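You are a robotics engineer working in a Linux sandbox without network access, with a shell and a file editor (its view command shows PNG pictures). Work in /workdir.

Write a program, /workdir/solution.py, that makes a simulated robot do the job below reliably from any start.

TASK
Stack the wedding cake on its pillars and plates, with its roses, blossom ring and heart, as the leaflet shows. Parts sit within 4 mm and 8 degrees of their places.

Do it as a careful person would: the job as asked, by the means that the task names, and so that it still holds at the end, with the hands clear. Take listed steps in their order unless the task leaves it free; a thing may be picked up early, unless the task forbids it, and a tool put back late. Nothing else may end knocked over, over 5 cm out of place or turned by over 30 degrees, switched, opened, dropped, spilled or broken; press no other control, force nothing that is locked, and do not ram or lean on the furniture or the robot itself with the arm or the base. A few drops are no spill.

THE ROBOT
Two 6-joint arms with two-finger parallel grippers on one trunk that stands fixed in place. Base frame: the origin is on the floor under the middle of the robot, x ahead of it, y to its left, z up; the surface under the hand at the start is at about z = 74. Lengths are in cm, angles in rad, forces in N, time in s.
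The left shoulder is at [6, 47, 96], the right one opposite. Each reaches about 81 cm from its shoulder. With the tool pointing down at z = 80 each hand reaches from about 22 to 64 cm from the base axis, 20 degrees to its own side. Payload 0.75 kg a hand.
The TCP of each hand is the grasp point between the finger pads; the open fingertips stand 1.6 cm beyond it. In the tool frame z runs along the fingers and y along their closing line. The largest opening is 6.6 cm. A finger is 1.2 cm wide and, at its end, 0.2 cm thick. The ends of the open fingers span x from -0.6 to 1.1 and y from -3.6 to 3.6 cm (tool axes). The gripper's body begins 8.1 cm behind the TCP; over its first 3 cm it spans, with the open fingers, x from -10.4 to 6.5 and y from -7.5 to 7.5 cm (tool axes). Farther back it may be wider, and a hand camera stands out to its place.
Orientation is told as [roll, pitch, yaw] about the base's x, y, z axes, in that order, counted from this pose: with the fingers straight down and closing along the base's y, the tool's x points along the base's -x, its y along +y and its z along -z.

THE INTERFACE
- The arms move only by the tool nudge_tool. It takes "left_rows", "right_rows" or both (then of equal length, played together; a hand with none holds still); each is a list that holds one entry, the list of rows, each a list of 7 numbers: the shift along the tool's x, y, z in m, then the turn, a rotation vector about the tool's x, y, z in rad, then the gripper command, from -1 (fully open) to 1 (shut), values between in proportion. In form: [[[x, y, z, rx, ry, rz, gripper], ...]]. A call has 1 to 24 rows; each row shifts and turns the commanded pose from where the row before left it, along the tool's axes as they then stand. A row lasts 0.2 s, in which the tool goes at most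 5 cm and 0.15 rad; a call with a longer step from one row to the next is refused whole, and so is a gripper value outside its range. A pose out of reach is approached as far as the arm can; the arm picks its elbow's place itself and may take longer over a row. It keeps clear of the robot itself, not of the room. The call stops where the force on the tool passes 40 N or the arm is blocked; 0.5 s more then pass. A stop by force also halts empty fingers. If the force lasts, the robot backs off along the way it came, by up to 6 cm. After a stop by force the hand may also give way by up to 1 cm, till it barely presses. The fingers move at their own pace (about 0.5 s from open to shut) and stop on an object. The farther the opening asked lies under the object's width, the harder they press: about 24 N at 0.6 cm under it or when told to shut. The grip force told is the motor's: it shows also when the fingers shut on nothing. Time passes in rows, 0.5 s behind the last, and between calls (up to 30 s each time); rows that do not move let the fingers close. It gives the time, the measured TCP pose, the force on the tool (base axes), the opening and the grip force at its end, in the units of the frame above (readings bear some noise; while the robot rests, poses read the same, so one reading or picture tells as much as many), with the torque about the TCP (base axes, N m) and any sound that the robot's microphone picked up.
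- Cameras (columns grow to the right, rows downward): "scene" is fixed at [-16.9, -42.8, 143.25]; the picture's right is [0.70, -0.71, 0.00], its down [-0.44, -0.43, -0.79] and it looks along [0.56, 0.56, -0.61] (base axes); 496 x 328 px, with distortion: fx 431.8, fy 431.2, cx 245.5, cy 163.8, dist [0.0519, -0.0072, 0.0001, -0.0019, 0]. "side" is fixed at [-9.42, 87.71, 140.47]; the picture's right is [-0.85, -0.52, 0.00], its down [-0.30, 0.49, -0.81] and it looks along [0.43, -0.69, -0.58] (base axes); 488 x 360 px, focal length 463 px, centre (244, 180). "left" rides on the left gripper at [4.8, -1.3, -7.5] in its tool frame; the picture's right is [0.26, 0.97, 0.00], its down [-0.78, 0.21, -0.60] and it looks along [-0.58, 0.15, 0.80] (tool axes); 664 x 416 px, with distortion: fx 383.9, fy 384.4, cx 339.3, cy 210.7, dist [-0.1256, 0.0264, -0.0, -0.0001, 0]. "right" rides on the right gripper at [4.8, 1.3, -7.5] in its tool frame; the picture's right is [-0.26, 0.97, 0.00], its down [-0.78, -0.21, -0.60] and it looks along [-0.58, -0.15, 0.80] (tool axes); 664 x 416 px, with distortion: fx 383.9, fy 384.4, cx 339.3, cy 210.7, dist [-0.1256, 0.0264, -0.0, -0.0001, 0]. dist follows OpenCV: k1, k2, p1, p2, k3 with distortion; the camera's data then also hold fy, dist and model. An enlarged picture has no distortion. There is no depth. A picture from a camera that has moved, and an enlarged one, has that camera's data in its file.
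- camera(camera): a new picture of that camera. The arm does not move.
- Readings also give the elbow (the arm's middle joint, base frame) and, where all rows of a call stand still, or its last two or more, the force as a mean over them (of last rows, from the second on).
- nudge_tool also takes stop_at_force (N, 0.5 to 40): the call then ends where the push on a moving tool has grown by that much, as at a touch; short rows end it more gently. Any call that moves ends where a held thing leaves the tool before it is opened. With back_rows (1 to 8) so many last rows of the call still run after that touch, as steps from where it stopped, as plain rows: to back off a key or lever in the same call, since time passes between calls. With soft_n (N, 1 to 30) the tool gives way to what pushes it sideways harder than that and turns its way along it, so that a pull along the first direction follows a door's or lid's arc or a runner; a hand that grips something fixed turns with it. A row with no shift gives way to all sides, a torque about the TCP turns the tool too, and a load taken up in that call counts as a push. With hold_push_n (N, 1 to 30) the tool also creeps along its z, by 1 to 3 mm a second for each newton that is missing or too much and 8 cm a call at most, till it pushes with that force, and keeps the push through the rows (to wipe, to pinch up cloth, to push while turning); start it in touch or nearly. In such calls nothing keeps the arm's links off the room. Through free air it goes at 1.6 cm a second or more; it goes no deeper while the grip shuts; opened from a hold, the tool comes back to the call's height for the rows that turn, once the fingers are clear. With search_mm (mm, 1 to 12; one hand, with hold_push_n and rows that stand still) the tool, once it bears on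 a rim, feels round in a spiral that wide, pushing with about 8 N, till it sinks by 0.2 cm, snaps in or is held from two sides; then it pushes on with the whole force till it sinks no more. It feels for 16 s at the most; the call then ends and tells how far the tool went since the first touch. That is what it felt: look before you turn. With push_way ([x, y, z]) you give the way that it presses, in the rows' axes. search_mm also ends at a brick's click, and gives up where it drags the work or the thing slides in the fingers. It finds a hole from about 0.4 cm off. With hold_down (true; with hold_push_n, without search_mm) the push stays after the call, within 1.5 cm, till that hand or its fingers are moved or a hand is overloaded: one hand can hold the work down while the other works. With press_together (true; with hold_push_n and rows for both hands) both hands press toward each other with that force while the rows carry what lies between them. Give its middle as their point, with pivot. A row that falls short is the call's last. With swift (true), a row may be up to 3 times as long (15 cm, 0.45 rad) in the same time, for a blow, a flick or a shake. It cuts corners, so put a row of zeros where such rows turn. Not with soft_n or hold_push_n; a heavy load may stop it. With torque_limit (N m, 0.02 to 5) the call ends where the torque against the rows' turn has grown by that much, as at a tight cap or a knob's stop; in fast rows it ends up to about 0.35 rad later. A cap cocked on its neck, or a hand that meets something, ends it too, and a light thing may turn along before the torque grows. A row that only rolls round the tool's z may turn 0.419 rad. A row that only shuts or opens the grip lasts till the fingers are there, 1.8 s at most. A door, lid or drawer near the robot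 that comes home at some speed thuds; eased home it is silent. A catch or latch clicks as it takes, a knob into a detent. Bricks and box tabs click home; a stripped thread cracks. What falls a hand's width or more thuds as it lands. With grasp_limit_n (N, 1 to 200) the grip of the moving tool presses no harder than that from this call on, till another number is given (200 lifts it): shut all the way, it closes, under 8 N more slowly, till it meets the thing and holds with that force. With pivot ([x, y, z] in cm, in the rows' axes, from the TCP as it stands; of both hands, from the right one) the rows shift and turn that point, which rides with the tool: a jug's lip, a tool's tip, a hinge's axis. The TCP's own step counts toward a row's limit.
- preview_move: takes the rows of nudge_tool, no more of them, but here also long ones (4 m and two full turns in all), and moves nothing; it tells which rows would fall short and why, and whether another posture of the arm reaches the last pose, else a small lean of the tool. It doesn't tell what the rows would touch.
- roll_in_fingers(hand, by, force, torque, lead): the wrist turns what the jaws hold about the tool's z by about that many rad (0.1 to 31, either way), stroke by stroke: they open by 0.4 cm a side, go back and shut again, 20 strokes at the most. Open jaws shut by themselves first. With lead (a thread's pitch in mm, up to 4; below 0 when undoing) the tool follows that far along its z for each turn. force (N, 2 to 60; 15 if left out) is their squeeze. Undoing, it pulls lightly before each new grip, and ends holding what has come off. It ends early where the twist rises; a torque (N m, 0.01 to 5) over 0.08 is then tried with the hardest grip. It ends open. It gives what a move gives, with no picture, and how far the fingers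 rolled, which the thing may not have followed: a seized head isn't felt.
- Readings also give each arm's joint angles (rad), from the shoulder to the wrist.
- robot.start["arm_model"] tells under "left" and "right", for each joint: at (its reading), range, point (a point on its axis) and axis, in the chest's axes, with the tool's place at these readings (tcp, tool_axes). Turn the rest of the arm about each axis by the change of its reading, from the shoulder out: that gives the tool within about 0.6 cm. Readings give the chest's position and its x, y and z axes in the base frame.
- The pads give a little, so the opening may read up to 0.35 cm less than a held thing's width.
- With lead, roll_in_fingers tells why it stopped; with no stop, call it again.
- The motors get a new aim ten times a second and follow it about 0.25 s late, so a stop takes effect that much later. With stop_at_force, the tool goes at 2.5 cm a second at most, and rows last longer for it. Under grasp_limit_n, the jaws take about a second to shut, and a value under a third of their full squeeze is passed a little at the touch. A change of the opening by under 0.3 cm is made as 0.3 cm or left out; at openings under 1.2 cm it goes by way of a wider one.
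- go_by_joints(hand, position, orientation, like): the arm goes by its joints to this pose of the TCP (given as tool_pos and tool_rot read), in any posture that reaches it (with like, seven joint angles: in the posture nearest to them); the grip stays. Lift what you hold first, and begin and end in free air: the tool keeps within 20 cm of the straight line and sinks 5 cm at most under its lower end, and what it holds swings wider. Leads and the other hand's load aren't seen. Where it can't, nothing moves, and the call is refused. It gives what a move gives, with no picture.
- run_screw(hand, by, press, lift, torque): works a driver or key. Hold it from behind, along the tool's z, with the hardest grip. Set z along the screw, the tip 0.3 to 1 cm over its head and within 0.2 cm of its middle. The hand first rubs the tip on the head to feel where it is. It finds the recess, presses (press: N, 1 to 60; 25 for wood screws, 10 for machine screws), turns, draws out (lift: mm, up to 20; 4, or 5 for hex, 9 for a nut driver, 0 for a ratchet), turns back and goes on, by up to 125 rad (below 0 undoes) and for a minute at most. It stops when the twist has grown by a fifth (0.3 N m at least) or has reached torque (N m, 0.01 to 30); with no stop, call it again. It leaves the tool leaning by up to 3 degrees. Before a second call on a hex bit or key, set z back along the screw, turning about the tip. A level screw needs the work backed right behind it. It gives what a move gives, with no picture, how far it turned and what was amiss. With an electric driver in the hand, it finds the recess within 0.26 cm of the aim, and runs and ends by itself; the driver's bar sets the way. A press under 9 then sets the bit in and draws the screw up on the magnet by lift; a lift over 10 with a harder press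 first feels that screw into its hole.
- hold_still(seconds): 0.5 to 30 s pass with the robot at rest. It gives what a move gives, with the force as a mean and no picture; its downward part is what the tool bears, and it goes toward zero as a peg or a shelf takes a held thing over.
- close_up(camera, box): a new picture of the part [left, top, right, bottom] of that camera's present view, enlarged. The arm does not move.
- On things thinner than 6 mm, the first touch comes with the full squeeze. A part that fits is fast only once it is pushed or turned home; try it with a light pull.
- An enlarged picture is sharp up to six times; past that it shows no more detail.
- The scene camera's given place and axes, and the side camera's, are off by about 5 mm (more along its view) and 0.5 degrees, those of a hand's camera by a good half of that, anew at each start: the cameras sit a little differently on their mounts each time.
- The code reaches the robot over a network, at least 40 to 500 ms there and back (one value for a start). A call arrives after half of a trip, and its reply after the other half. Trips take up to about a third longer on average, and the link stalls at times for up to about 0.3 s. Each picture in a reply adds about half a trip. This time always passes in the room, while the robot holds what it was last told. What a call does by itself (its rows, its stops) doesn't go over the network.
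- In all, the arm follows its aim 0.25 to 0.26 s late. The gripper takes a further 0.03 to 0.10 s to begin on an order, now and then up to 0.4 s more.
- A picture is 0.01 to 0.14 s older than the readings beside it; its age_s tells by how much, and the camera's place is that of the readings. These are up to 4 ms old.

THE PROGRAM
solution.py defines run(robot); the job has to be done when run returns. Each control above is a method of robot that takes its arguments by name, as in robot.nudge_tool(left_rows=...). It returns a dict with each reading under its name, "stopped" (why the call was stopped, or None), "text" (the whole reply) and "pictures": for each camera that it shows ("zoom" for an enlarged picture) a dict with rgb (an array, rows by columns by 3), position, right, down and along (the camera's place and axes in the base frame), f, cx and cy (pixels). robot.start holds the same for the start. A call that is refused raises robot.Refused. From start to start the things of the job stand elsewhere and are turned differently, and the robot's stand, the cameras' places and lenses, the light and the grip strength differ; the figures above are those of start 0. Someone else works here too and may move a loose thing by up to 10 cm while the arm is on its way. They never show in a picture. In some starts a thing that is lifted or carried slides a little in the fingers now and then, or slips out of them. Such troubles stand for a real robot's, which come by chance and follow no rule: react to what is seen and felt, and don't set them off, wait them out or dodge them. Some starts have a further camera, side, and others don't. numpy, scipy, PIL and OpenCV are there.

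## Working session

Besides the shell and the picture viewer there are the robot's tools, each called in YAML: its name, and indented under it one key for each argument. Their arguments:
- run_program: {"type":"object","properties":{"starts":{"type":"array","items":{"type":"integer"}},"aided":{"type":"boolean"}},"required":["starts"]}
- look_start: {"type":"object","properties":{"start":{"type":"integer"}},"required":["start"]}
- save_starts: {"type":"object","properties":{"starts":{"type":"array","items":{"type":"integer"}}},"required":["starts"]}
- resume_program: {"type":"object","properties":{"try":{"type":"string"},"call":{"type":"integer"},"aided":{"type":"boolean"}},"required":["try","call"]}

Start 0 reads:
t: 0.0
left_tool_pos: [35.54, 27.62, 104.76]
left_tool_rot: [0.007, 0.007, -0.002]
left_force: [0.5, 0.4, -0.4]
left_ft_torque: [-0.02, -0.02, 0.01]
left_gripper_width: 6.6
left_gripper_force: 0.0
left_joint angles: [0.581, -0.012, 0.0, 1.628, 0.0, 1.536, 0.579]
left_elbow: [10.69, 43.92, 126.09]
right_tool_pos: [34.51, -7.77, 101.7]
right_tool_rot: [-0.01, 0.007, 0.002]
right_force: [-0.8, -0.3, -1.2]
right_ft_torque: [0.0, 0.07, -0.01]
right_gripper_width: 6.6
right_gripper_force: 0.0
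right_joint angles: [0.942, 0.466, 0.0, 1.054, 0.0, 1.634, 0.939]
right_elbow: [16.99, -31.79, 120.1]
chest position: [0.02, 0.01, 95.99]
chest axes: [[1.0, -0.0002, 0.0], [0.0002, 1.0, 0.0], [0.0, 0.0, 1.0]]
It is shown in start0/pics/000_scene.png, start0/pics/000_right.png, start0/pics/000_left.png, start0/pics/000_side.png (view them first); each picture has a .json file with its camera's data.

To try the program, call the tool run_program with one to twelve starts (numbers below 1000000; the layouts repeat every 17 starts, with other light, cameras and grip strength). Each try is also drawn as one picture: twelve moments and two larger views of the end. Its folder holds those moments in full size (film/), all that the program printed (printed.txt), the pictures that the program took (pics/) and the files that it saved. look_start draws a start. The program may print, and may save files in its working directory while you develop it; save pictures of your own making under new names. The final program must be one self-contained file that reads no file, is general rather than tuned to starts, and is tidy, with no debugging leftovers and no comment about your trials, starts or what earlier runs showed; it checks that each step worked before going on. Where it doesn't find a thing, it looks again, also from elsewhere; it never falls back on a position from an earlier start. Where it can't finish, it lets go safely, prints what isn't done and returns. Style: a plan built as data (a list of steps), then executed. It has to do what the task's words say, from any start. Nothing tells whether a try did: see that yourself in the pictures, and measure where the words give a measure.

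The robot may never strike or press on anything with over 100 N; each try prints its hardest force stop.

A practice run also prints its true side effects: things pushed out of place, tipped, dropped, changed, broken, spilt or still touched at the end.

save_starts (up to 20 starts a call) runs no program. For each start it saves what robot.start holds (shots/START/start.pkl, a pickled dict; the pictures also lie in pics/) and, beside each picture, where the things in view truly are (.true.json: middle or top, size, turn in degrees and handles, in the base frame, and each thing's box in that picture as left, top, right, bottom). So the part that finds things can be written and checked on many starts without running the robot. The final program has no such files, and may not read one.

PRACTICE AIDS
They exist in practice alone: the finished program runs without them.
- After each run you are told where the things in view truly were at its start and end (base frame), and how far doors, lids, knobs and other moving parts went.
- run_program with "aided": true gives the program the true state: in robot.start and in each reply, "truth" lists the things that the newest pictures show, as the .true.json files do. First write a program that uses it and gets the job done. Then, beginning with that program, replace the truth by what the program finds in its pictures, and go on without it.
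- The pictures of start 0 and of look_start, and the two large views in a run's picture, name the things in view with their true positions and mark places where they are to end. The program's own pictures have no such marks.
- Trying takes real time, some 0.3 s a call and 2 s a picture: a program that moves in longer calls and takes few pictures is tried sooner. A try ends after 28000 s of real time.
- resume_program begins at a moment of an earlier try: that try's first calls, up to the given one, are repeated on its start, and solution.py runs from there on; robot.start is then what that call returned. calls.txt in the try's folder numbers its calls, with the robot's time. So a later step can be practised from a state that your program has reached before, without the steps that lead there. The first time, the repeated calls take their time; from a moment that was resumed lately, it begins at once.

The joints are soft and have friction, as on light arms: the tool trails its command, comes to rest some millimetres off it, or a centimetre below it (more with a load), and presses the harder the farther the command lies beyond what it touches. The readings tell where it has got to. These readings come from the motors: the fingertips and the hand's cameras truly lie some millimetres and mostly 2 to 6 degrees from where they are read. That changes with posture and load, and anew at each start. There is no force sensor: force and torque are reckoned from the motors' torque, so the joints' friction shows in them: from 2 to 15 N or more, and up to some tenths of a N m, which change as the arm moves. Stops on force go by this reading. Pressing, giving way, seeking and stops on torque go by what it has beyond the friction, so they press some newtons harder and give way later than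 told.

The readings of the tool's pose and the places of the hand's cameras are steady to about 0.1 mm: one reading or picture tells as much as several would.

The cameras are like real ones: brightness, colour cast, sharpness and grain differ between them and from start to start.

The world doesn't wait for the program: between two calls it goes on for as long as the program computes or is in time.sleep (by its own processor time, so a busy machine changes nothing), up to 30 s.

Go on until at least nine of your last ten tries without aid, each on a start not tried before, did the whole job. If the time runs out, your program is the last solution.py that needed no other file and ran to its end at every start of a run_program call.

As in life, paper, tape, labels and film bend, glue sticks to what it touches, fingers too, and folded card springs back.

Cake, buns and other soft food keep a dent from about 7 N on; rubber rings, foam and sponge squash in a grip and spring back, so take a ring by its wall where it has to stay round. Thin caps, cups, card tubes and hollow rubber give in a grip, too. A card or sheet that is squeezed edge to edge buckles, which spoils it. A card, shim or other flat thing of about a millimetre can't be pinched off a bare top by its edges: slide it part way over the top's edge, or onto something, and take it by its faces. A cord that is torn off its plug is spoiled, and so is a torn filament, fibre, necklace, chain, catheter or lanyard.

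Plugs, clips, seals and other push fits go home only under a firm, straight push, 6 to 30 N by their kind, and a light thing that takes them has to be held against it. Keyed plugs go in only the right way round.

```bash
cd /workdir; ls -laR . | head -100; nproc; free -g; python3 -V; python3 -c "import cv2, numpy, scipy; print(cv2.__version__, numpy.__version__, scipy.__version__)"; pip list 2>/dev/null
```

```text
.:
total 16
drwxr-xr-x  4 agent agent 4096 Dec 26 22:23 .
drwxr-xr-x 22 root  root  4096 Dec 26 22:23 ..
drwxr-xr-x  2 agent agent 4096 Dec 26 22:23 pics
drwxr-xr-x  3 agent agent 4096 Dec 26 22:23 start0

./pics:
total 8
drwxr-xr-x 2 agent agent 4096 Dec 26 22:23 .
drwxr-xr-x 4 agent agent 4096 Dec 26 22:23 ..

./start0:
total 12
drwxr-xr-x 3 agent agent 4096 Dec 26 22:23 .
drwxr-xr-x 4 agent agent 4096 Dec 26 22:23 ..
drwxr-xr-x 2 agent agent 4096 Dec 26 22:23 pics

./start0/pics:
total 1276
drwxr-xr-x 2 agent agent   4096 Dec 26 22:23 .
drwxr-xr-x 3 agent agent   4096 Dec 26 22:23 ..
-rw-r--r-- 1 agent agent    273 Jan  1  1970 000_left.json
-rw-r--r-- 1 agent agent 331654 Jan  1  1970 000_left.png
-rw-r--r-- 1 agent agent    275 Jan  1  1970 000_right.json
-rw-r--r-- 1 agent agent 422975 Jan  1  1970 000_right.png
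-rw-r--r-- 1 agent agent    274 Jan  1  1970 000_scene.json
-rw-r--r-- 1 agent agent 231147 Jan  1  1970 000_scene.png
-rw-r--r-- 1 agent agent    195 Jan  1  1970 000_side.json
-rw-r--r-- 1 agent agent 290753 Jan  1  1970 000_side.png
2
               total        used        free      shared  buff/cache   available
Mem:               3           0           3           0           0           3
Swap:              0           0           0
Python 3.13.15
4.12.0 2.3.5 1.16.1
```

View /workdir/start0/pics/000_scene.png

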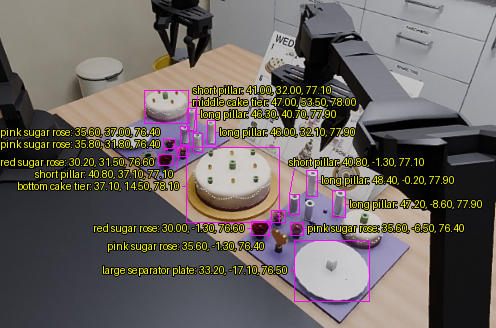

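View /workdir/start0/pics/000_right.png

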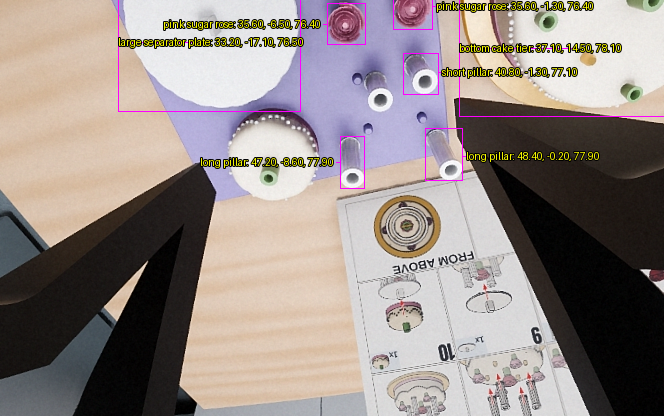

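View /workdir/start0/pics/000_left.png

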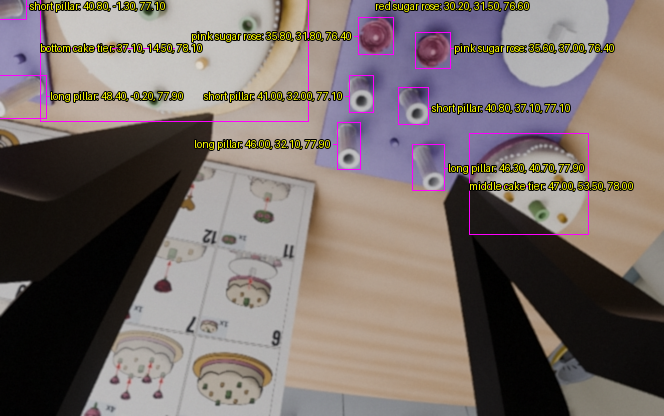

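View /workdir/start0/pics/000_side.png

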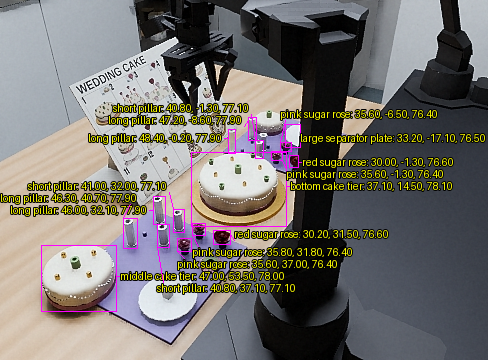

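save_starts:
  starts: [0,1,2,3,4,5,6,7,8,9,10,11,12,13,14,15,16]

```text
shots/0: start.pkl, pics/000_scene.true.json, pics/000_right.true.json, pics/000_left.true.json, pics/000_side.true.json
shots/1: start.pkl, pics/000_scene.true.json, pics/000_right.true.json, pics/000_left.true.json, pics/000_side.true.json
shots/2: start.pkl, pics/000_scene.true.json, pics/000_right.true.json, pics/000_left.true.json, pics/000_side.true.json
shots/3: start.pkl, pics/000_scene.true.json, pics/000_right.true.json, pics/000_left.true.json, pics/000_side.true.json
shots/4: start.pkl, pics/000_scene.true.json, pics/000_right.true.json, pics/000_left.true.json, pics/000_side.true.json
shots/5: start.pkl, pics/000_scene.true.json, pics/000_right.true.json, pics/000_left.true.json, pics/000_side.true.json
shots/6: start.pkl, pics/000_scene.true.json, pics/000_right.true.json, pics/000_left.true.json, pics/000_side.true.json
shots/7: start.pkl, pics/000_scene.true.json, pics/000_right.true.json, pics/000_left.true.json, pics/000_side.true.json
shots/8: start.pkl, pics/000_scene.true.json, pics/000_right.true.json, pics/000_left.true.json, pics/000_side.true.json
shots/9: start.pkl, pics/000_scene.true.json, pics/000_right.true.json, pics/000_left.true.json, pics/000_side.true.json
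shots/10: start.pkl, pics/000_scene.true.json, pics/000_right.true.json, pics/000_left.true.json, pics/000_side.true.json
shots/11: start.pkl, pics/000_scene.true.json, pics/000_right.true.json, pics/000_left.true.json, pics/000_side.true.json
shots/12: start.pkl, pics/000_scene.true.json, pics/000_right.true.json, pics/000_left.true.json, pics/000_side.true.json
shots/13: start.pkl, pics/000_scene.true.json, pics/000_right.true.json, pics/000_left.true.json, pics/000_side.true.json
shots/14: start.pkl, pics/000_scene.true.json, pics/000_right.true.json, pics/000_left.true.json, pics/000_side.true.json
shots/15: start.pkl, pics/000_scene.true.json, pics/000_right.true.json, pics/000_left.true.json, pics/000_side.true.json
shots/16: start.pkl, pics/000_scene.true.json, pics/000_right.true.json, pics/000_left.true.json, pics/000_side.true.json
```

```bash
cd /workdir; cat start0/pics/*.json; ls shots shots/0 shots/0/pics
```

```text
{"position": [30.76, 26.28, 112.17], "right": [-0.2561, 0.9666, 0.0086], "down": [0.7802, 0.2014, 0.5921], "along": [0.5706, 0.1584, -0.8058], "f": 383.9, "cx": 339.3, "cy": 210.7, "fy": 384.4, "dist": [-0.1256, 0.0264, -0.0, -0.0001, 0], "model": "radial", "age_s": 0.026}{"position": [29.85, -6.42, 108.98], "right": [0.2529, 0.9674, -0.0106], "down": [0.7801, -0.1973, 0.5937], "along": [0.5723, -0.1585, -0.8046], "f": 383.9, "cx": 339.3, "cy": 210.7, "fy": 384.4, "dist": [-0.1256, 0.0264, -0.0, -0.0001, 0], "model": "radial", "age_s": 0.021}{"position": [-16.9, -42.8, 143.25], "right": [0.7036, -0.7106, 0.0], "down": [-0.4366, -0.4323, -0.789], "along": [0.5607, 0.5551, -0.6144], "f": 431.8, "cx": 245.5, "cy": 163.8, "fy": 431.2, "dist": [0.0519, -0.0072, 0.0001, -0.0019, 0], "model": "radial", "age_s": 0.014}{"position": [-9.42, 87.71, 140.47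], "right": [-0.852, -0.5236, 0.0], "down": [-0.3034, 0.4937, -0.815], "along": [0.4267, -0.6943, -0.5795], "f": 463.0, "cx": 244.0, "cy": 180.0, "age_s": 0.029}shots:
0
1
10
11
12
13
14
15
16
2
3
4
5
6
7
8
9

shots/0:
pics
start.pkl

shots/0/pics:
000_left.json
000_left.png
000_left.true.json
000_right.json
000_right.png
000_right.true.json
000_scene.json
000_scene.png
000_scene.true.json
000_side.json
000_side.png
000_side.true.json
```

```bash
cd /workdir; cat shots/0/pics/000_scene.true.json; echo; cat shots/0/pics/000_right.true.json; echo; python3 -c "
import pickle
d=pickle.load(open('shots/0/start.pkl','rb'))
for k,v in d.items():
    if k=='pictures':
        for c,p in v.items(): print(c,{a:(b if a!='rgb' else b.shape) for a,b in p.items()})
    else: print(k,':',v)
"
```

```text
{"time_s": 0.0, "things": [{"name": "bottom cake tier", "centre": [37.1, 14.5, 78.1], "size": [22.4, 22.4, 8.3], "yaw": -87.0, "tilt": 0, "foot_top_z": [74.0, 82.3], "box": [186, 147, 279, 222]}, {"name": "pink sugar rose", "centre": [35.8, 31.8, 76.4], "size": [3.0, 2.8, 3.1], "yaw": -88.0, "tilt": 0, "foot_top_z": [74.8, 78.0], "box": [176, 146, 188, 156]}, {"name": "pink sugar rose", "centre": [35.6, -1.3, 76.4], "size": [3.0, 2.8, 3.1], "yaw": -90.0, "tilt": 0, "foot_top_z": [74.8, 78.0], "box": [271, 210, 285, 222]}, {"name": "pink sugar rose", "centre": [35.6, 37.0, 76.4], "size": [3.0, 2.8, 3.1], "yaw": -88.0, "tilt": 0, "foot_top_z": [74.8, 78.0], "box": [163, 139, 175, 148]}, {"name": "pink sugar rose", "centre": [35.6, -6.5, 76.4], "size": [3.0, 2.8, 3.1], "yaw": -90.0, "tilt": 0, "foot_top_z": [74.8, 78.0], "box": [290, 222, 303, 235]}, {"name": "red sugar rose", "centre": [30.2, 31.5, 76.6], "size": [3.6, 3.4, 3.6], "yaw": -88.0, "tilt": 0, "foot_top_z": [74.8, 78.4], "box":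 [158, 154, 172, 165]}, {"name": "long pillar", "centre": [46.0, 32.1, 77.9], "size": [1.8, 1.8, 6.2], "yaw": -88.0, "tilt": 0, "foot_top_z": [74.8, 81.0], "box": [207, 120, 215, 144]}, {"name": "long pillar", "centre": [48.4, -0.2, 77.9], "size": [1.8, 1.8, 6.2], "yaw": 175.0, "tilt": 0, "foot_top_z": [74.8, 81.0], "box": [306, 170, 317, 196]}, {"name": "long pillar", "centre": [46.3, 40.7, 77.9], "size": [1.8, 1.8, 6.2], "yaw": 49.0, "tilt": 0, "foot_top_z": [74.8, 81.0], "box": [187, 108, 196, 131]}, {"name": "long pillar", "centre": [47.2, -8.6, 77.9], "size": [1.8, 1.8, 6.2], "yaw": 80.0, "tilt": 0, "foot_top_z": [74.8, 81.0], "box": [332, 190, 345, 217]}, {"name": "large separator plate", "centre": [33.2, -17.1, 76.5], "size": [14.4, 14.4, 3.4], "yaw": -90.0, "tilt": 0, "foot_top_z": [74.8, 78.2], "box": [294, 240, 369, 301]}, {"name": "middle cake tier", "centre": [47.0, 53.5, 78.0], "size": [12.4, 12.4, 6.4], "yaw": -52.0, "tilt": 0, "foot_top_z": [74.8, 81.2], "box": [144, 90, 188, 123]}, {"name": "red sugar rose", "centre": [30.0, -1.3, 76.6], "size": [3.6, 3.4, 3.6], "yaw": -90.0, "tilt": 0, "foot_top_z": [74.8, 78.4], "box": [251, 221, 269, 235]}, {"name": "short pillar", "centre": [41.0, 32.0, 77.1], "size": [1.8, 1.8, 4.6], "yaw": -88.0, "tilt": 0, "foot_top_z": [74.8, 79.4], "box": [193, 133, 202, 152]}, {"name": "short pillar", "centre": [40.8, -1.3, 77.1], "size": [1.8, 1.8, 4.6], "yaw": -90.0, "tilt": 0, "foot_top_z": [74.8, 79.4], "box": [289, 194, 299, 214]}, {"name": "short pillar", "centre": [40.8, 37.1, 77.1], "size": [1.8, 1.8, 4.6], "yaw": -88.0, "tilt": 0, "foot_top_z": [74.8, 79.4], "box": [180, 126, 189, 144]}]}
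{"time_s": 0.0, "things": [{"name": "bottom cake tier", "centre": [37.1, 14.5, 78.1], "size": [22.4, 22.4, 8.3], "yaw": -87.0, "tilt": 0, "foot_top_z": [74.0, 82.3], "box": [459, -19, 687, 116]}, {"name": "pink sugar rose", "centre": [35.8, 31.8, 76.4], "size": [3.0, 2.8, 3.1], "yaw": -88.0, "tilt": 0, "foot_top_z": [74.8, 78.0]}, {"name": "pink sugar rose", "centre": [35.6, -1.3, 76.4], "size": [3.0, 2.8, 3.1], "yaw": -90.0, "tilt": 0, "foot_top_z": [74.8, 78.0], "box": [393, -14, 432, 29]}, {"name": "pink sugar rose", "centre": [35.6, 37.0, 76.4], "size": [3.0, 2.8, 3.1], "yaw": -88.0, "tilt": 0, "foot_top_z": [74.8, 78.0]}, {"name": "pink sugar rose", "centre": [35.6, -6.5, 76.4], "size": [3.0, 2.8, 3.1], "yaw": -90.0, "tilt": 0, "foot_top_z": [74.8, 78.0], "box": [327, 3, 365, 44]}, {"name": "red sugar rose", "centre": [30.2, 31.5, 76.6], "size": [3.6, 3.4, 3.6], "yaw": -88.0, "tilt": 0, "foot_top_z": [74.8, 78.4]}, {"name": "long pillar", "centre": [46.0, 32.1, 77.9], "size": [1.8, 1.8, 6.2], "yaw": -88.0, "tilt": 0, "foot_top_z": [74.8, 81.0]}, {"name": "long pillar", "centre": [48.4, -0.2, 77.9], "size": [1.8, 1.8, 6.2], "yaw": 175.0, "tilt": 0, "foot_top_z": [74.8, 81.0], "box": [425, 128, 462, 180]}, {"name": "long pillar", "centre": [46.3, 40.7, 77.9], "size": [1.8, 1.8, 6.2], "yaw": 49.0, "tilt": 0, "foot_top_z": [74.8, 81.0]}, {"name": "long pillar", "centre": [47.2, -8.6, 77.9], "size": [1.8, 1.8, 6.2], "yaw": 80.0, "tilt": 0, "foot_top_z": [74.8, 81.0], "box": [340, 136, 364, 188]}, {"name": "large separator plate", "centre": [33.2, -17.1, 76.5], "size": [14.4, 14.4, 3.4], "yaw": -90.0, "tilt": 0, "foot_top_z": [74.8, 78.2], "box": [118, -22, 300, 111]}, {"name": "middle cake tier", "centre": [47.0, 53.5, 78.0], "size": [12.4, 12.4, 6.4], "yaw": -52.0, "tilt":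 0, "foot_top_z": [74.8, 81.2]}, {"name": "red sugar rose", "centre": [30.0, -1.3, 76.6], "size": [3.6, 3.4, 3.6], "yaw": -90.0, "tilt": 0, "foot_top_z": [74.8, 78.4]}, {"name": "short pillar", "centre": [41.0, 32.0, 77.1], "size": [1.8, 1.8, 4.6], "yaw": -88.0, "tilt": 0, "foot_top_z": [74.8, 79.4]}, {"name": "short pillar", "centre": [40.8, -1.3, 77.1], "size": [1.8, 1.8, 4.6], "yaw": -90.0, "tilt": 0, "foot_top_z": [74.8, 79.4], "box": [403, 53, 438, 94]}, {"name": "short pillar", "centre": [40.8, 37.1, 77.1], "size": [1.8, 1.8, 4.6], "yaw": -88.0, "tilt": 0, "foot_top_z": [74.8, 79.4]}]}
stopped : None
text : t: 0.0
left_tool_pos: [35.54, 27.62, 104.76]
left_tool_rot: [0.007, 0.007, -0.002]
left_force: [0.5, 0.4, -0.4]
left_ft_torque: [-0.02, -0.02, 0.01]
left_gripper_width: 6.6
left_gripper_force: 0.0
left_joint angles: [0.581, -0.012, 0.0, 1.628, 0.0, 1.536, 0.579]
left_elbow: [10.69, 43.92, 126.09]
right_tool_pos: [34.51, -7.77, 101.7]
right_tool_rot: [-0.01, 0.007, 0.002]
right_force: [-0.8, -0.3, -1.2]
right_ft_torque: [0.0, 0.07, -0.01]
right_gripper_width: 6.6
right_gripper_force: 0.0
right_joint angles: [0.942, 0.466, 0.0, 1.054, 0.0, 1.634, 0.939]
right_elbow: [16.99, -31.79, 120.1]
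chest position: [0.02, 0.01, 95.99]
chest axes: [[1.0, -0.0002, 0.0], [0.0002, 1.0, 0.0], [0.0, 0.0, 1.0]]
t : 0.0
left_tool_pos : [35.54, 27.62, 104.76]
left_tool_rot : [0.007, 0.007, -0.002]
left_force : [0.5, 0.4, -0.4]
left_ft_torque : [-0.02, -0.02, 0.01]
left_gripper_width : 6.6
left_gripper_force : 0.0
left_joint angles : [0.581, -0.012, 0.0, 1.628, 0.0, 1.536, 0.579]
left_elbow : [10.69, 43.92, 126.09]
right_tool_pos : [34.51, -7.77, 101.7]
right_tool_rot : [-0.01, 0.007, 0.002]
right_force : [-0.8, -0.3, -1.2]
right_ft_torque : [0.0, 0.07, -0.01]
right_gripper_width : 6.6
right_gripper_force : 0.0
right_joint angles : [0.942, 0.466, 0.0, 1.054, 0.0, 1.634, 0.939]
right_elbow : [16.99, -31.79, 120.1]
chest position : [0.02, 0.01, 95.99]
chest axes : [[1.0, -0.0002, 0.0], [0.0002, 1.0, 0.0], [0.0, 0.0, 1.0]]
scene {'position': array([-16.9 , -42.8 , 143.25]), 'right': array([ 0.7036, -0.7106,  0.    ]), 'down': array([-0.4366, -0.4323, -0.789 ]), 'along': array([ 0.5607,  0.5551, -0.6144]), 'f': 431.8, 'cx': 245.5, 'cy': 163.8, 'fy': 431.2, 'dist': array([ 0.0519, -0.0072,  0.0001, -0.0019,  0.    ]), 'model': 'radial', 'age_s': 0.014, 'rgb': (328, 496, 3)}
right {'position': array([ 29.85,  -6.42, 108.98]), 'right': array([ 0.2529,  0.9674, -0.0106]), 'down': array([ 0.7801, -0.1973,  0.5937]), 'along': array([ 0.5723, -0.1585, -0.8046]), 'f': 383.9, 'cx': 339.3, 'cy': 210.7, 'fy': 384.4, 'dist': array([-1.256e-01,  2.640e-02, -0.000e+00, -1.000e-04,  0.000e+00]), 'model': 'radial', 'age_s': 0.021, 'rgb': (416, 664, 3)}
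left {'position': array([ 30.76,  26.28, 112.17]), 'right': array([-0.2561,  0.9666,  0.0086]), 'down': array([0.7802, 0.2014, 0.5921]), 'along': array([ 0.5706,  0.1584, -0.8058]), 'f': 383.9, 'cx': 339.3, 'cy': 210.7, 'fy': 384.4, 'dist': array([-1.256e-01,  2.640e-02, -0.000e+00, -1.000e-04,  0.000e+00]), 'model': 'radial', 'age_s': 0.026, 'rgb': (416, 664, 3)}
side {'position': array([ -9.42,  87.71, 140.47]), 'right': array([-0.852 , -0.5236,  0.    ]), 'down': array([-0.3034,  0.4937, -0.815 ]), 'along': array([ 0.4267, -0.6943, -0.5795]), 'f': 463.0, 'cx': 244.0, 'cy': 180.0, 'age_s': 0.029, 'rgb': (360, 488, 3)}
arm_model : {'left': {'at': [0.58102, -0.01274, 0.0, 1.62839, -0.0007, 1.53624, 0.57945], 'range': [[-3.05433, 3.05433], [-1.81514, 1.22173], [0.0, 0.0], [0.03491, 3.10669], [-3.05433, 3.05433], [-1.8326, 2.19911], [-3.05433, 3.05433]], 'point': [[6.0, 47.0, -4.8], [6.0, 47.0, 0.0], [6.0, 47.0, 0.0], [10.66, 43.94, 30.07], [27.36, 32.97, 29.17], [35.71, 27.49, 28.72], [35.62, 27.55, 18.25]], 'axis': [[0.0, 0.0, -1.0], [0.5489, 0.8359, 0.0], [0.0, 0.0, 0.0], [0.5489, 0.8359, 0.0], [-0.835, 0.5484, 0.045], [0.549, 0.8358, 0.0007], [0.0083, -0.0063, 0.9999]], 'slides': [False, False, False, False, False, False, False], 'tcp': [35.55, 27.61, 8.75], 'tool_axes': [[-1.0, 0.0009, 0.0076], [0.0009, 1.0, 0.0063], [-0.0076, 0.0063, -1.0]]}, 'right': {'at': [0.94195, 0.4653, 0.0, 1.054, 0.00017, 1.63415, 0.93899], 'range': [[-3.05433, 3.05433], [-1.81514, 1.22173], [0.0, 0.0], [0.03491, 3.10669], [-3.05433, 3.05433], [-1.8326, 2.19911], [-3.05433, 3.05433]], 'point': [[6.0, -47.0, -4.81], [6.0, -47.0, 0.0], [6.0, -47.0, 0.0], [17.05, -31.81, 24.14], [28.8, -15.66, 25.16], [34.67, -7.58, 25.68], [34.6, -7.68, 15.2]], 'axis': [[0.0, 0.0, 1.0], [-0.8087, 0.5882, 0.0],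 [0.0, 0.0, 0.0], [-0.8087, 0.5882, 0.0], [0.5874, 0.8076, 0.0514], [-0.8087, 0.5882, 0.0001], [-0.0072, -0.0096, -0.9999]], 'slides': [False, False, False, False, False, False, False], 'tcp': [34.54, -7.77, 5.7], 'tool_axes': [[-1.0, -0.0022, 0.0064], [-0.0023, 1.0, -0.0096], [-0.0064, -0.0096, -0.9999]]}}
```

```bash
cd /workdir; mkdir -p view; python3 -c "
from PIL import Image
import os
for cam in ['scene','side']:
    ims=[Image.open(f'shots/{s}/pics/000_{cam}.png') for s in range(17) if os.path.exists(f'shots/{s}/pics/000_{cam}.png')]
    print(len(ims),[i.size for i in ims])
    W,H=ims[0].size
    for part in range(2):
        M=Image.new('RGB',(W*3,H*3))
        for k,i in enumerate(ims[part*9:part*9+9]): M.paste(i,(k%3*W,k//3*H))
        M.save(f'view/{cam}_{part}.png')
"
```

```text
17 [(496, 328), (496, 328), (496, 328), (496, 328), (496, 328), (496, 328), (496, 328), (496, 328), (496, 328), (496, 328), (496, 328), (496, 328), (496, 328), (496, 328), (496, 328), (496, 328), (496, 328)]
17 [(488, 360), (488, 360), (488, 360), (488, 360), (488, 360), (488, 360), (488, 360), (488, 360), (488, 360), (488, 360), (488, 360), (488, 360), (488, 360), (488, 360), (488, 360), (488, 360), (488, 360)]
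```

View /workdir/view/scene_0.png

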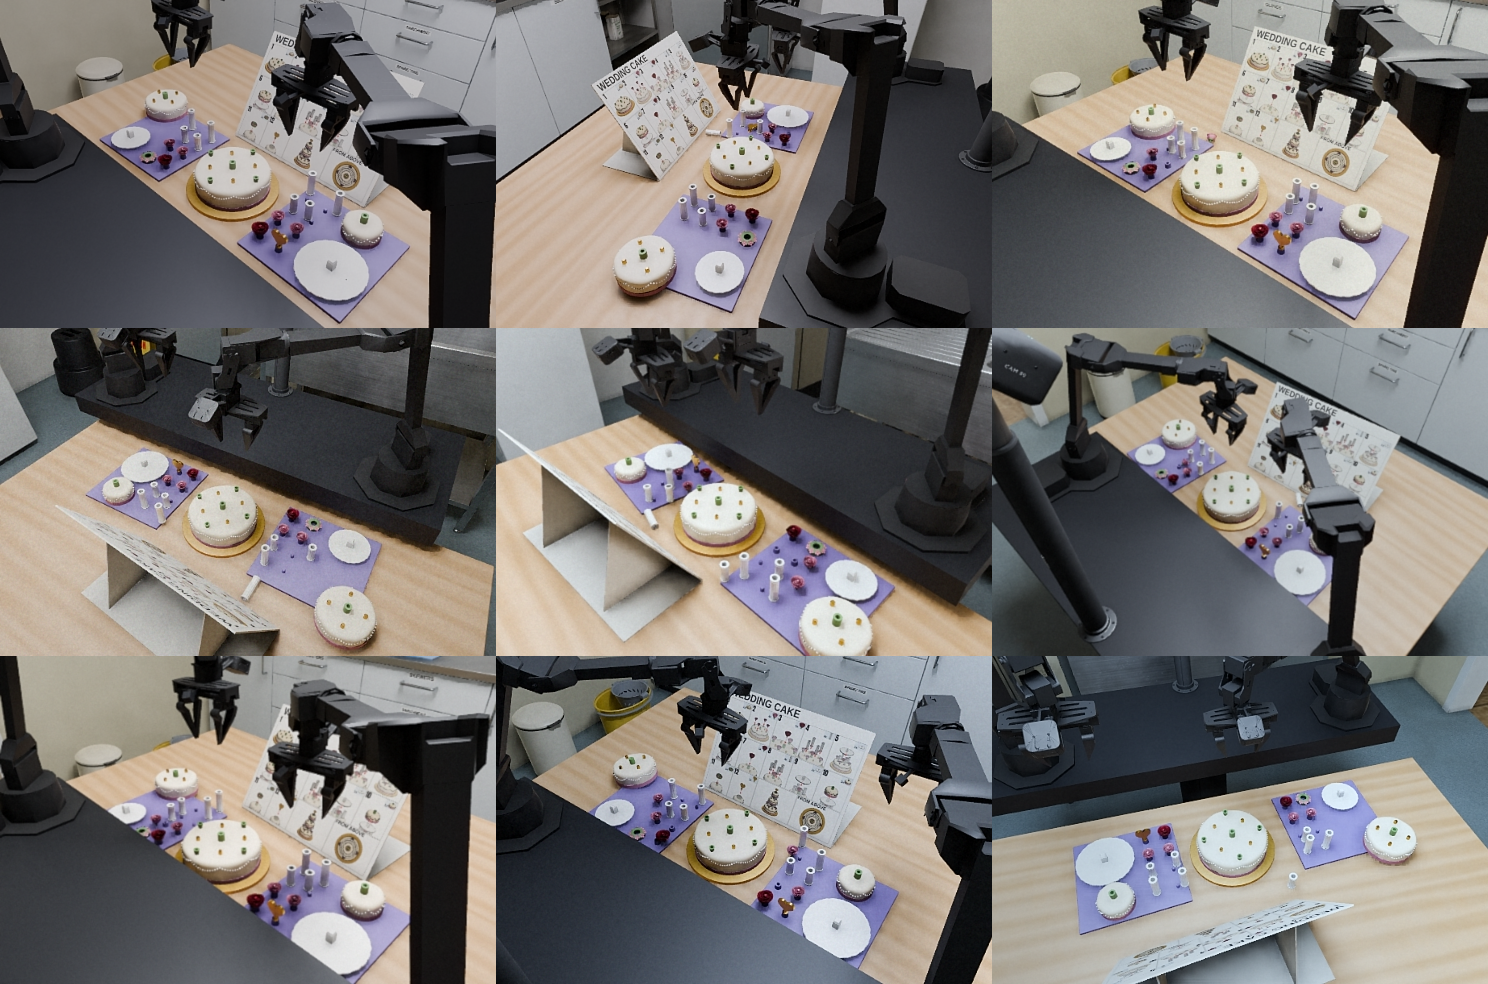

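View /workdir/view/side_0.png

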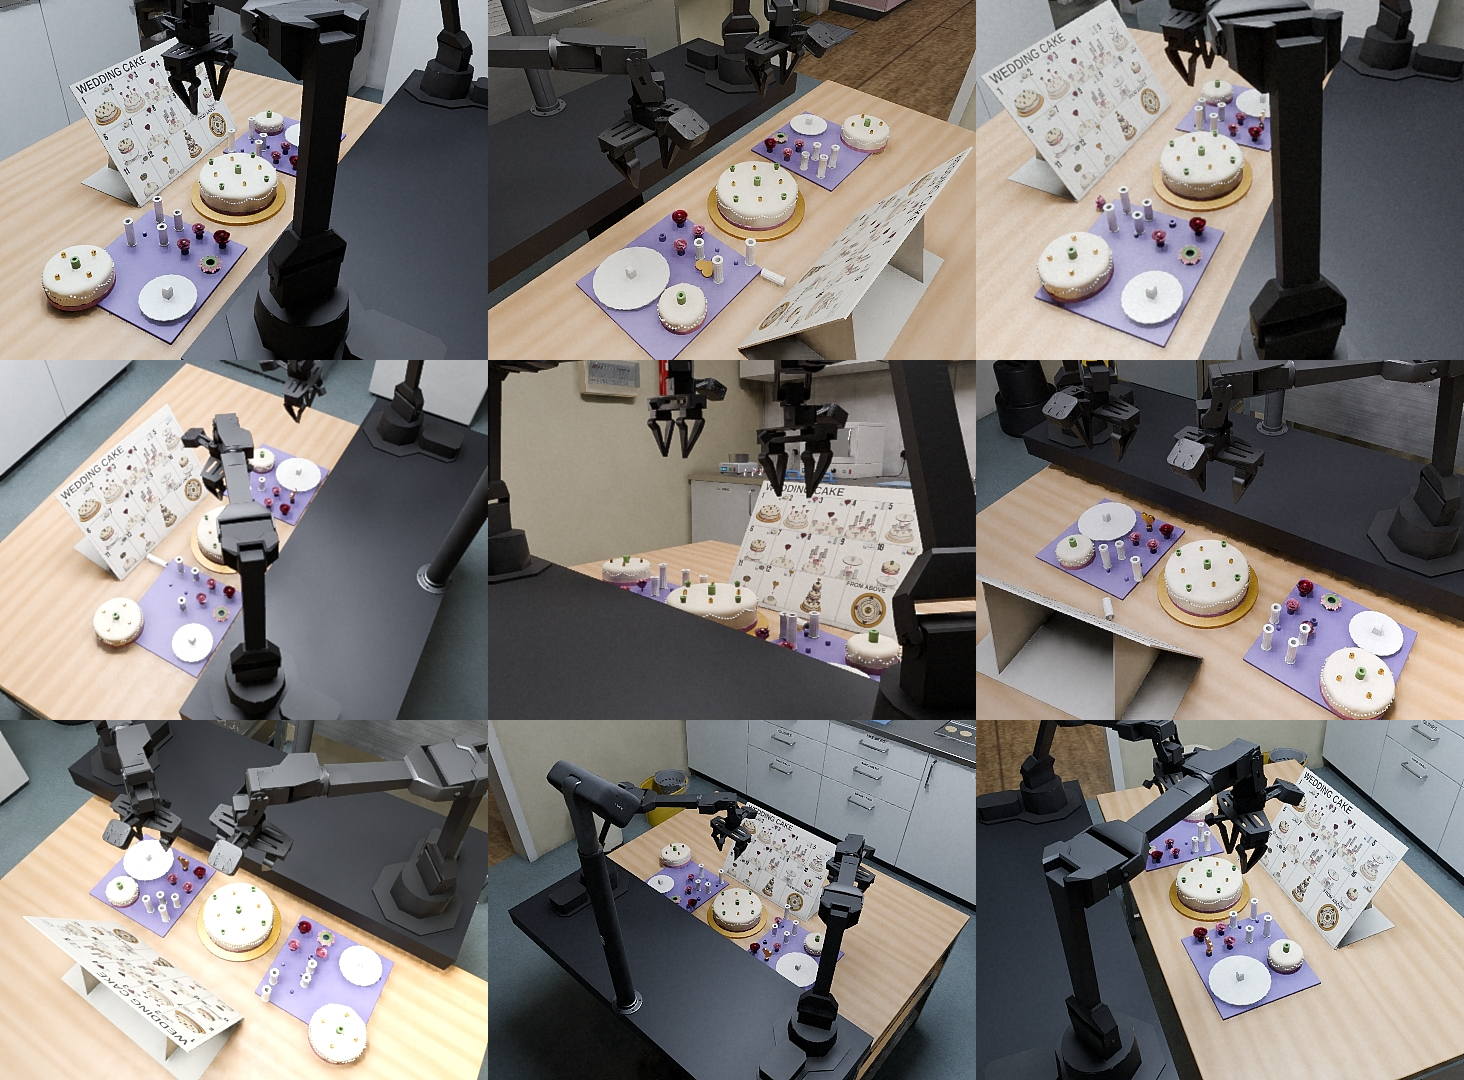

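View /workdir/view/scene_1.png

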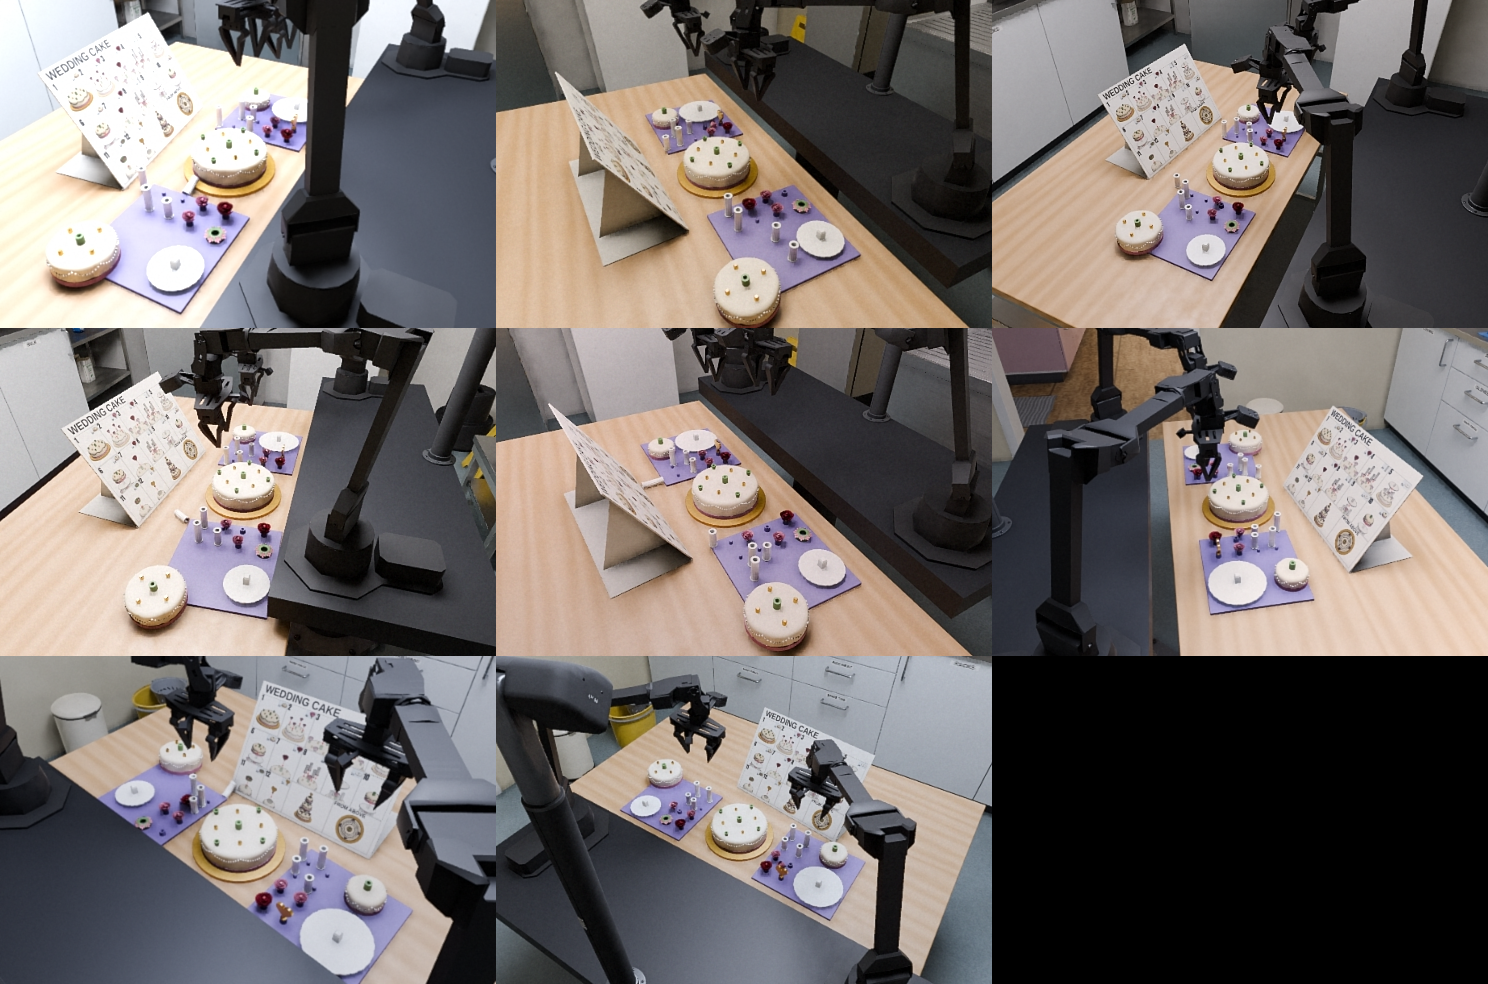

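```bash
cd /workdir; python3 -c "
import json,glob
for s in range(17):
    T={}
    for f in glob.glob(f'shots/{s}/pics/*.true.json'):
        for t in json.load(open(f))['things']:
            T[(t['name'],tuple(t['centre']))]=t
    print('--- start',s,len(T))
    print('; '.join(f\"{''.join(w[0] for w in k[0].split())} {t['centre']} y{t['yaw']:.0f}\"+(f\" TILT{t['tilt']} {t['size']}\" if t['tilt'] else '') for k,t in sorted(T.items())))
"
```

```text
--- start 0 16
bct [37.1, 14.5, 78.1] y-87; lsp [33.2, -17.1, 76.5] y-90; lp [46.0, 32.1, 77.9] y-88; lp [46.3, 40.7, 77.9] y49; lp [47.2, -8.6, 77.9] y80; lp [48.4, -0.2, 77.9] y175; mct [47.0, 53.5, 78.0] y-52; psr [35.6, -6.5, 76.4] y-90; psr [35.6, -1.3, 76.4] y-90; psr [35.6, 37.0, 76.4] y-88; psr [35.8, 31.8, 76.4] y-88; rsr [30.0, -1.3, 76.6] y-90; rsr [30.2, 31.5, 76.6] y-88; sp [40.8, -1.3, 77.1] y-90; sp [40.8, 37.1, 77.1] y-88; sp [41.0, 32.0, 77.1] y-88
--- start 1 16
bct [38.0, 15.0, 78.1] y-90; lsp [33.2, -17.1, 76.5] y-90; lp [44.3, 32.7, 77.9] y-91; lp [44.3, 37.9, 77.9] y-91; lp [45.8, -6.5, 77.9] y-90; lp [47.7, 0.7, 77.9] y-125; mct [44.7, 54.1, 78.0] y-1; psr [34.1, 32.8, 76.4] y-91; psr [34.1, 38.0, 76.4] y-91; psr [35.6, -6.5, 76.4] y-90; psr [35.6, -1.3, 76.4] y-90; rsr [28.5, 32.9, 76.6] y-91; rsr [30.0, -1.3, 76.6] y-90; sp [39.3, 32.8, 77.1] y-91; sp [39.3, 38.0, 77.1] y-91; sp [53.4, 0.9, 74.9] y-80 TILT90 [1.8, 1.8, 4.6]
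--- start 2 16
bct [36.7, 5.1, 78.1] y-91; lsp [33.2, -27.1, 76.5] y-90; lp [44.5, -10.6, 77.9] y173; lp [45.3, -14.5, 77.9] y-97; lp [46.0, 21.6, 77.9] y-90; lp [46.0, 26.8, 77.9] y-90; mct [46.2, 38.1, 78.0] y168; psr [35.6, -16.5, 76.4] y-90; psr [35.6, -11.3, 76.4] y-90; psr [35.8, 26.8, 76.4] y-90; psr [52.0, 21.5, 75.0] y179 TILT56 [3.0, 2.8, 3.1]; rsr [30.0, -11.3, 76.6] y-90; rsr [30.2, 21.5, 76.6] y-90; sp [40.8, -11.3, 77.1] y-90; sp [41.0, 21.6, 77.1] y-90; sp [41.0, 25.3, 77.1] y-117
--- start 3 16
bct [34.7, 10.6, 78.1] y-89; lsp [28.2, -22.1, 76.5] y-90; lp [40.8, -11.5, 77.9] y-90; lp [40.8, 26.3, 77.9] y-90; lp [42.6, -4.1, 77.9] y5; lp [48.6, 26.8, 74.9] y-90 TILT90 [1.8, 1.8, 6.2]; mct [45.4, 47.9, 78.0] y-129; psr [30.6, -11.5, 76.4] y-90; psr [30.6, -6.3, 76.4] y-90; psr [30.6, 26.3, 76.4] y-90; psr [30.6, 31.5, 76.4] y-90; rsr [25.0, -6.3, 76.6] y-90; rsr [25.0, 26.3, 76.6] y-90; sp [33.9, 35.6, 77.1] y-16; sp [35.8, 26.3, 77.1] y-90; sp [37.7, -6.2, 77.1] y-163
--- start 4 16
bct [33.0, 10.0, 78.1] y-90; lsp [25.7, -21.8, 76.5] y-97; lp [33.7, -9.3, 77.9] y-120; lp [39.9, 34.8, 77.9] y63; lp [40.4, 26.7, 77.9] y-89; lp [44.7, -2.2, 74.9] y164 TILT90 [1.8, 1.8, 6.2]; mct [38.4, 48.2, 78.0] y92; psr [28.9, 34.6, 76.4] y-75; psr [29.4, -11.6, 76.4] y-97; psr [31.5, -4.6, 76.4] y9; psr [35.0, 36.6, 76.4] y3; rsr [24.5, -5.8, 76.6] y-97; rsr [24.6, 26.3, 76.6] y-89; sp [35.2, 31.8, 77.1] y-89; sp [36.9, -5.2, 77.1] y113; sp [43.8, 24.5, 77.1] y-119
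--- start 5 16
bct [33.0, 10.0, 78.1] y-90; lsp [28.2, -22.1, 76.5] y-90; lp [39.1, -4.3, 77.9] y-170; lp [39.6, -12.6, 77.9] y16; lp [41.0, 28.0, 77.9] y-95; lp [41.4, 33.1, 77.9] y-95; mct [41.0, 45.5, 78.0] y174; psr [30.6, -11.5, 76.4] y-90; psr [30.6, -6.3, 76.4] y-90; psr [30.8, 28.8, 76.4] y-95; psr [33.2, 33.7, 75.8] y-172 TILT56 [3.0, 2.8, 3.1]; rsr [25.0, -6.3, 76.6] y-90; rsr [25.2, 29.3, 76.6] y-95; sp [34.6, 26.8, 77.1] y98; sp [36.4, 33.6, 77.1] y-95; sp [49.0, -4.7, 74.9] y139 TILT90 [1.8, 1.8, 4.6]
--- start 6 16
bct [31.3, 10.5, 78.1] y-90; lsp [28.2, -22.1, 76.5] y-90; lp [40.8, -11.5, 77.9] y-90; lp [40.8, -6.3, 77.9] y-90; lp [40.8, 26.3, 77.9] y-90; lp [45.3, 26.8, 77.9] y35; mct [44.5, 44.6, 78.0] y-44; psr [28.9, 33.1, 76.4] y176; psr [30.6, -11.5, 76.4] y-90; psr [30.6, -6.3, 76.4] y-90; psr [30.6, 26.3, 76.4] y-90; rsr [25.0, -6.3, 76.6] y-90; rsr [25.0, 26.3, 76.6] y-90; sp [33.6, 32.7, 77.1] y139; sp [35.8, -6.3, 77.1] y-90; sp [37.4, 33.1, 77.1] y123
--- start 7 16
bct [34.3, 5.0, 78.1] y-90; lsp [28.2, -27.1, 76.5] y-90; lp [40.7, 29.5, 77.9] y179; lp [40.8, -16.5, 77.9] y-90; lp [43.4, 21.4, 77.9] y127; lp [45.2, -9.5, 77.9] y163; mct [41.6, 45.3, 78.0] y-62 TILT7 [12.4, 12.4, 6.4]; psr [30.6, -16.5, 76.4] y-90; psr [30.6, 26.5, 76.4] y-90; psr [36.1, 31.0, 76.4] y172; psr [40.7, -9.2, 76.4] y6; rsr [25.0, -11.3, 76.6] y-90; rsr [26.2, 20.0, 76.6] y-106; sp [34.4, 25.2, 77.1] y-106; sp [35.8, -11.3, 77.1] y-90; sp [35.8, 21.3, 77.1] y-90
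--- start 8 16
bct [43.0, 0.0, 78.1] y-90; lsp [38.8, -32.1, 76.5] y-87; lp [48.8, 23.8, 77.9] y-88; lp [49.0, 18.6, 77.9] y-88; lp [50.2, -14.0, 77.9] y12; lp [50.8, -20.9, 77.9] y-87; mct [52.3, 39.9, 78.0] y-84; psr [38.7, 23.5, 76.4] y-88; psr [38.8, 18.3, 76.4] y-88; psr [40.3, -16.2, 76.4] y-87; psr [40.6, -21.4, 76.4] y-87; rsr [33.3, 18.1, 76.6] y-88; rsr [34.7, -16.5, 76.6] y-87; sp [44.1, -14.9, 77.1] y64; sp [45.4, 19.4, 77.1] y-109; sp [57.1, 11.4, 76.3] y168
--- start 9 16
bct [38.0, 15.0, 78.1] y-90; lsp [33.2, -17.2, 76.5] y-89; lp [45.7, -6.4, 77.9] y-89; lp [45.8, 36.5, 77.9] y-90; lp [49.7, -0.3, 77.9] y-173; lp [51.5, 31.0, 77.1] y55; mct [47.8, 53.1, 78.0] y118; psr [35.4, -1.3, 76.4] y-89; psr [35.5, -6.5, 76.4] y-89; psr [35.6, 31.3, 76.4] y-90; psr [35.6, 36.5, 76.4] y-90; rsr [29.8, -1.4, 76.6] y-89; rsr [30.0, 31.3, 76.6] y-90; sp [40.6, -1.3, 77.1] y-89; sp [40.8, 36.5, 77.1] y-90; sp [41.8, 26.6, 75.6] y179 TILT73 [1.8, 1.8, 4.6]
--- start 10 16
bct [40.6, 5.2, 78.1] y-86; lsp [33.2, -27.1, 76.5] y-90; lp [45.2, 22.5, 77.9] y-90; lp [45.2, 27.7, 77.9] y-90; lp [45.8, -16.5, 77.9] y-90; lp [45.8, -11.3, 77.9] y-90; mct [51.4, 43.9, 77.8] y138 TILT6 [12.4, 12.4, 6.4]; psr [33.3, -16.0, 75.8] y50 TILT56 [3.0, 2.8, 3.1]; psr [35.0, 22.4, 76.4] y-90; psr [35.0, 27.6, 76.4] y-90; psr [35.6, -11.3, 76.4] y-90; rsr [30.0, -11.3, 76.6] y-90; rsr [40.2, 23.6, 76.6] y-112; sp [38.7, 40.3, 77.1] y-150; sp [39.1, 34.1, 77.1] y111; sp [50.0, -10.8, 77.1] y54
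--- start 11 16
bct [46.4, 5.6, 78.1] y-92; lsp [43.2, -27.1, 76.5] y-90; lp [55.1, 27.3, 77.9] y-91; lp [56.2, 23.0, 77.9] y165; lp [57.1, -13.6, 77.9] y-104; lp [60.3, -10.1, 77.9] y106; mct [59.6, 42.0, 78.0] y147; psr [44.9, 27.6, 76.4] y-91; psr [45.6, -16.5, 76.4] y-90; psr [45.6, -11.3, 76.4] y-90; psr [46.2, 22.2, 76.4] y-61; rsr [39.2, 22.5, 76.6] y-91; rsr [40.0, -11.3, 76.6] y-90; sp [50.8, -11.3, 77.1] y-90; sp [51.0, 30.3, 77.1] y-19; sp [61.7, 19.4, 76.3] y176
--- start 12 16
bct [33.0, 20.0, 78.1] y-90; lsp [28.2, -12.1, 76.5] y-90; lp [38.9, 41.8, 77.9] y-87; lp [39.2, 36.6, 77.9] y-87; lp [40.8, -1.5, 77.9] y-90; lp [42.6, 5.5, 77.9] y61; mct [41.0, 60.9, 77.9] y-70 TILT7 [12.4, 12.4, 6.4]; psr [28.7, 41.3, 76.4] y-87; psr [30.6, -1.5, 76.4] y-90; psr [30.6, 3.7, 76.4] y-90; psr [33.3, 36.2, 76.4] y155; rsr [23.4, 35.9, 76.6] y-87; rsr [25.0, 3.7, 76.6] y-90; sp [33.9, 41.6, 77.1] y-87; sp [38.2, 4.5, 77.1] y129; sp [46.7, 34.2, 74.9] y-122 TILT90 [1.8, 1.8, 4.6]
--- start 13 16
bct [38.0, 5.0, 78.1] y-90; lsp [33.2, -27.1, 76.5] y-90; lp [43.4, 29.2, 77.9] y-173; lp [44.9, 33.0, 77.9] y4; lp [45.0, -17.7, 77.9] y73; lp [53.6, -11.6, 74.9] y-89 TILT90 [1.8, 1.8, 6.2]; mct [46.4, 43.7, 78.0] y-57; psr [34.6, 26.5, 76.4] y-91; psr [35.6, -16.5, 76.4] y-90; psr [35.6, -11.3, 76.4] y-90; psr [40.8, 22.5, 76.4] y138; rsr [28.9, 21.4, 76.6] y-91; rsr [30.0, -11.3, 76.6] y-90; sp [39.6, 29.3, 77.1] y91; sp [40.8, -11.3, 77.1] y-90; sp [48.6, 19.5, 77.1] y72
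--- start 14 16
bct [44.1, 9.9, 78.1] y-89; lsp [38.2, -22.1, 76.5] y-90; lp [48.5, 30.3, 77.9] y-144; lp [49.4, 26.8, 77.9] y-92; lp [49.8, -10.0, 77.9] y176; lp [52.7, -4.0, 77.9] y173; mct [53.1, 45.7, 78.0] y-82; psr [39.2, 27.1, 76.4] y-92; psr [39.4, 32.3, 76.4] y-92; psr [40.6, -11.5, 76.4] y-90; psr [41.8, -5.0, 76.4] y108; rsr [33.6, 27.3, 76.6] y-92; rsr [35.0, -6.3, 76.6] y-90; sp [44.4, 26.9, 77.1] y-92; sp [45.8, -6.3, 77.1] y-90; sp [53.5, 24.4, 77.1] y-172 TILT1 [1.8, 1.8, 4.6]
--- start 15 16
bct [34.8, 4.9, 78.1] y-90; lsp [28.1, -26.9, 76.5] y-90; lp [38.9, 21.7, 77.9] y-98; lp [40.8, 26.5, 77.9] y-90; lp [41.3, -9.1, 77.9] y-76; lp [42.0, -13.7, 77.9] y-109; mct [48.4, 40.1, 77.7] y109 TILT5 [12.4, 12.4, 6.4]; psr [30.5, -16.3, 76.4] y-90; psr [30.5, -11.1, 76.4] y-90; psr [30.6, 21.3, 76.4] y-90; psr [30.6, 26.5, 76.4] y-90; rsr [24.9, -11.1, 76.6] y-90; rsr [36.0, 24.1, 76.6] y100; sp [35.8, 21.3, 77.1] y-90; sp [37.0, -10.3, 77.1] y-78; sp [47.5, 19.9, 76.0] y120 TILT58 [1.8, 1.8, 4.6]
--- start 16 16
bct [38.7, 9.0, 78.1] y-90; lsp [33.2, -22.1, 76.5] y-91; lp [45.8, 26.3, 77.9] y-90; lp [45.8, 31.5, 77.9] y-90; lp [46.0, -11.7, 77.9] y-91; lp [46.0, -6.5, 77.9] y-91; mct [47.3, 47.5, 78.0] y-57; psr [34.0, -9.8, 75.8] y-103 TILT56 [3.0, 2.8, 3.1]; psr [35.6, 26.3, 76.4] y-90; psr [35.7, 34.1, 76.4] y104; psr [35.8, -6.4, 76.4] y-91; rsr [30.0, 26.3, 76.6] y-90; rsr [30.2, -6.3, 76.6] y-91; sp [39.8, 28.4, 77.1] y-95; sp [40.8, 31.5, 77.1] y-90; sp [41.0, -6.4, 77.1] y-91
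```

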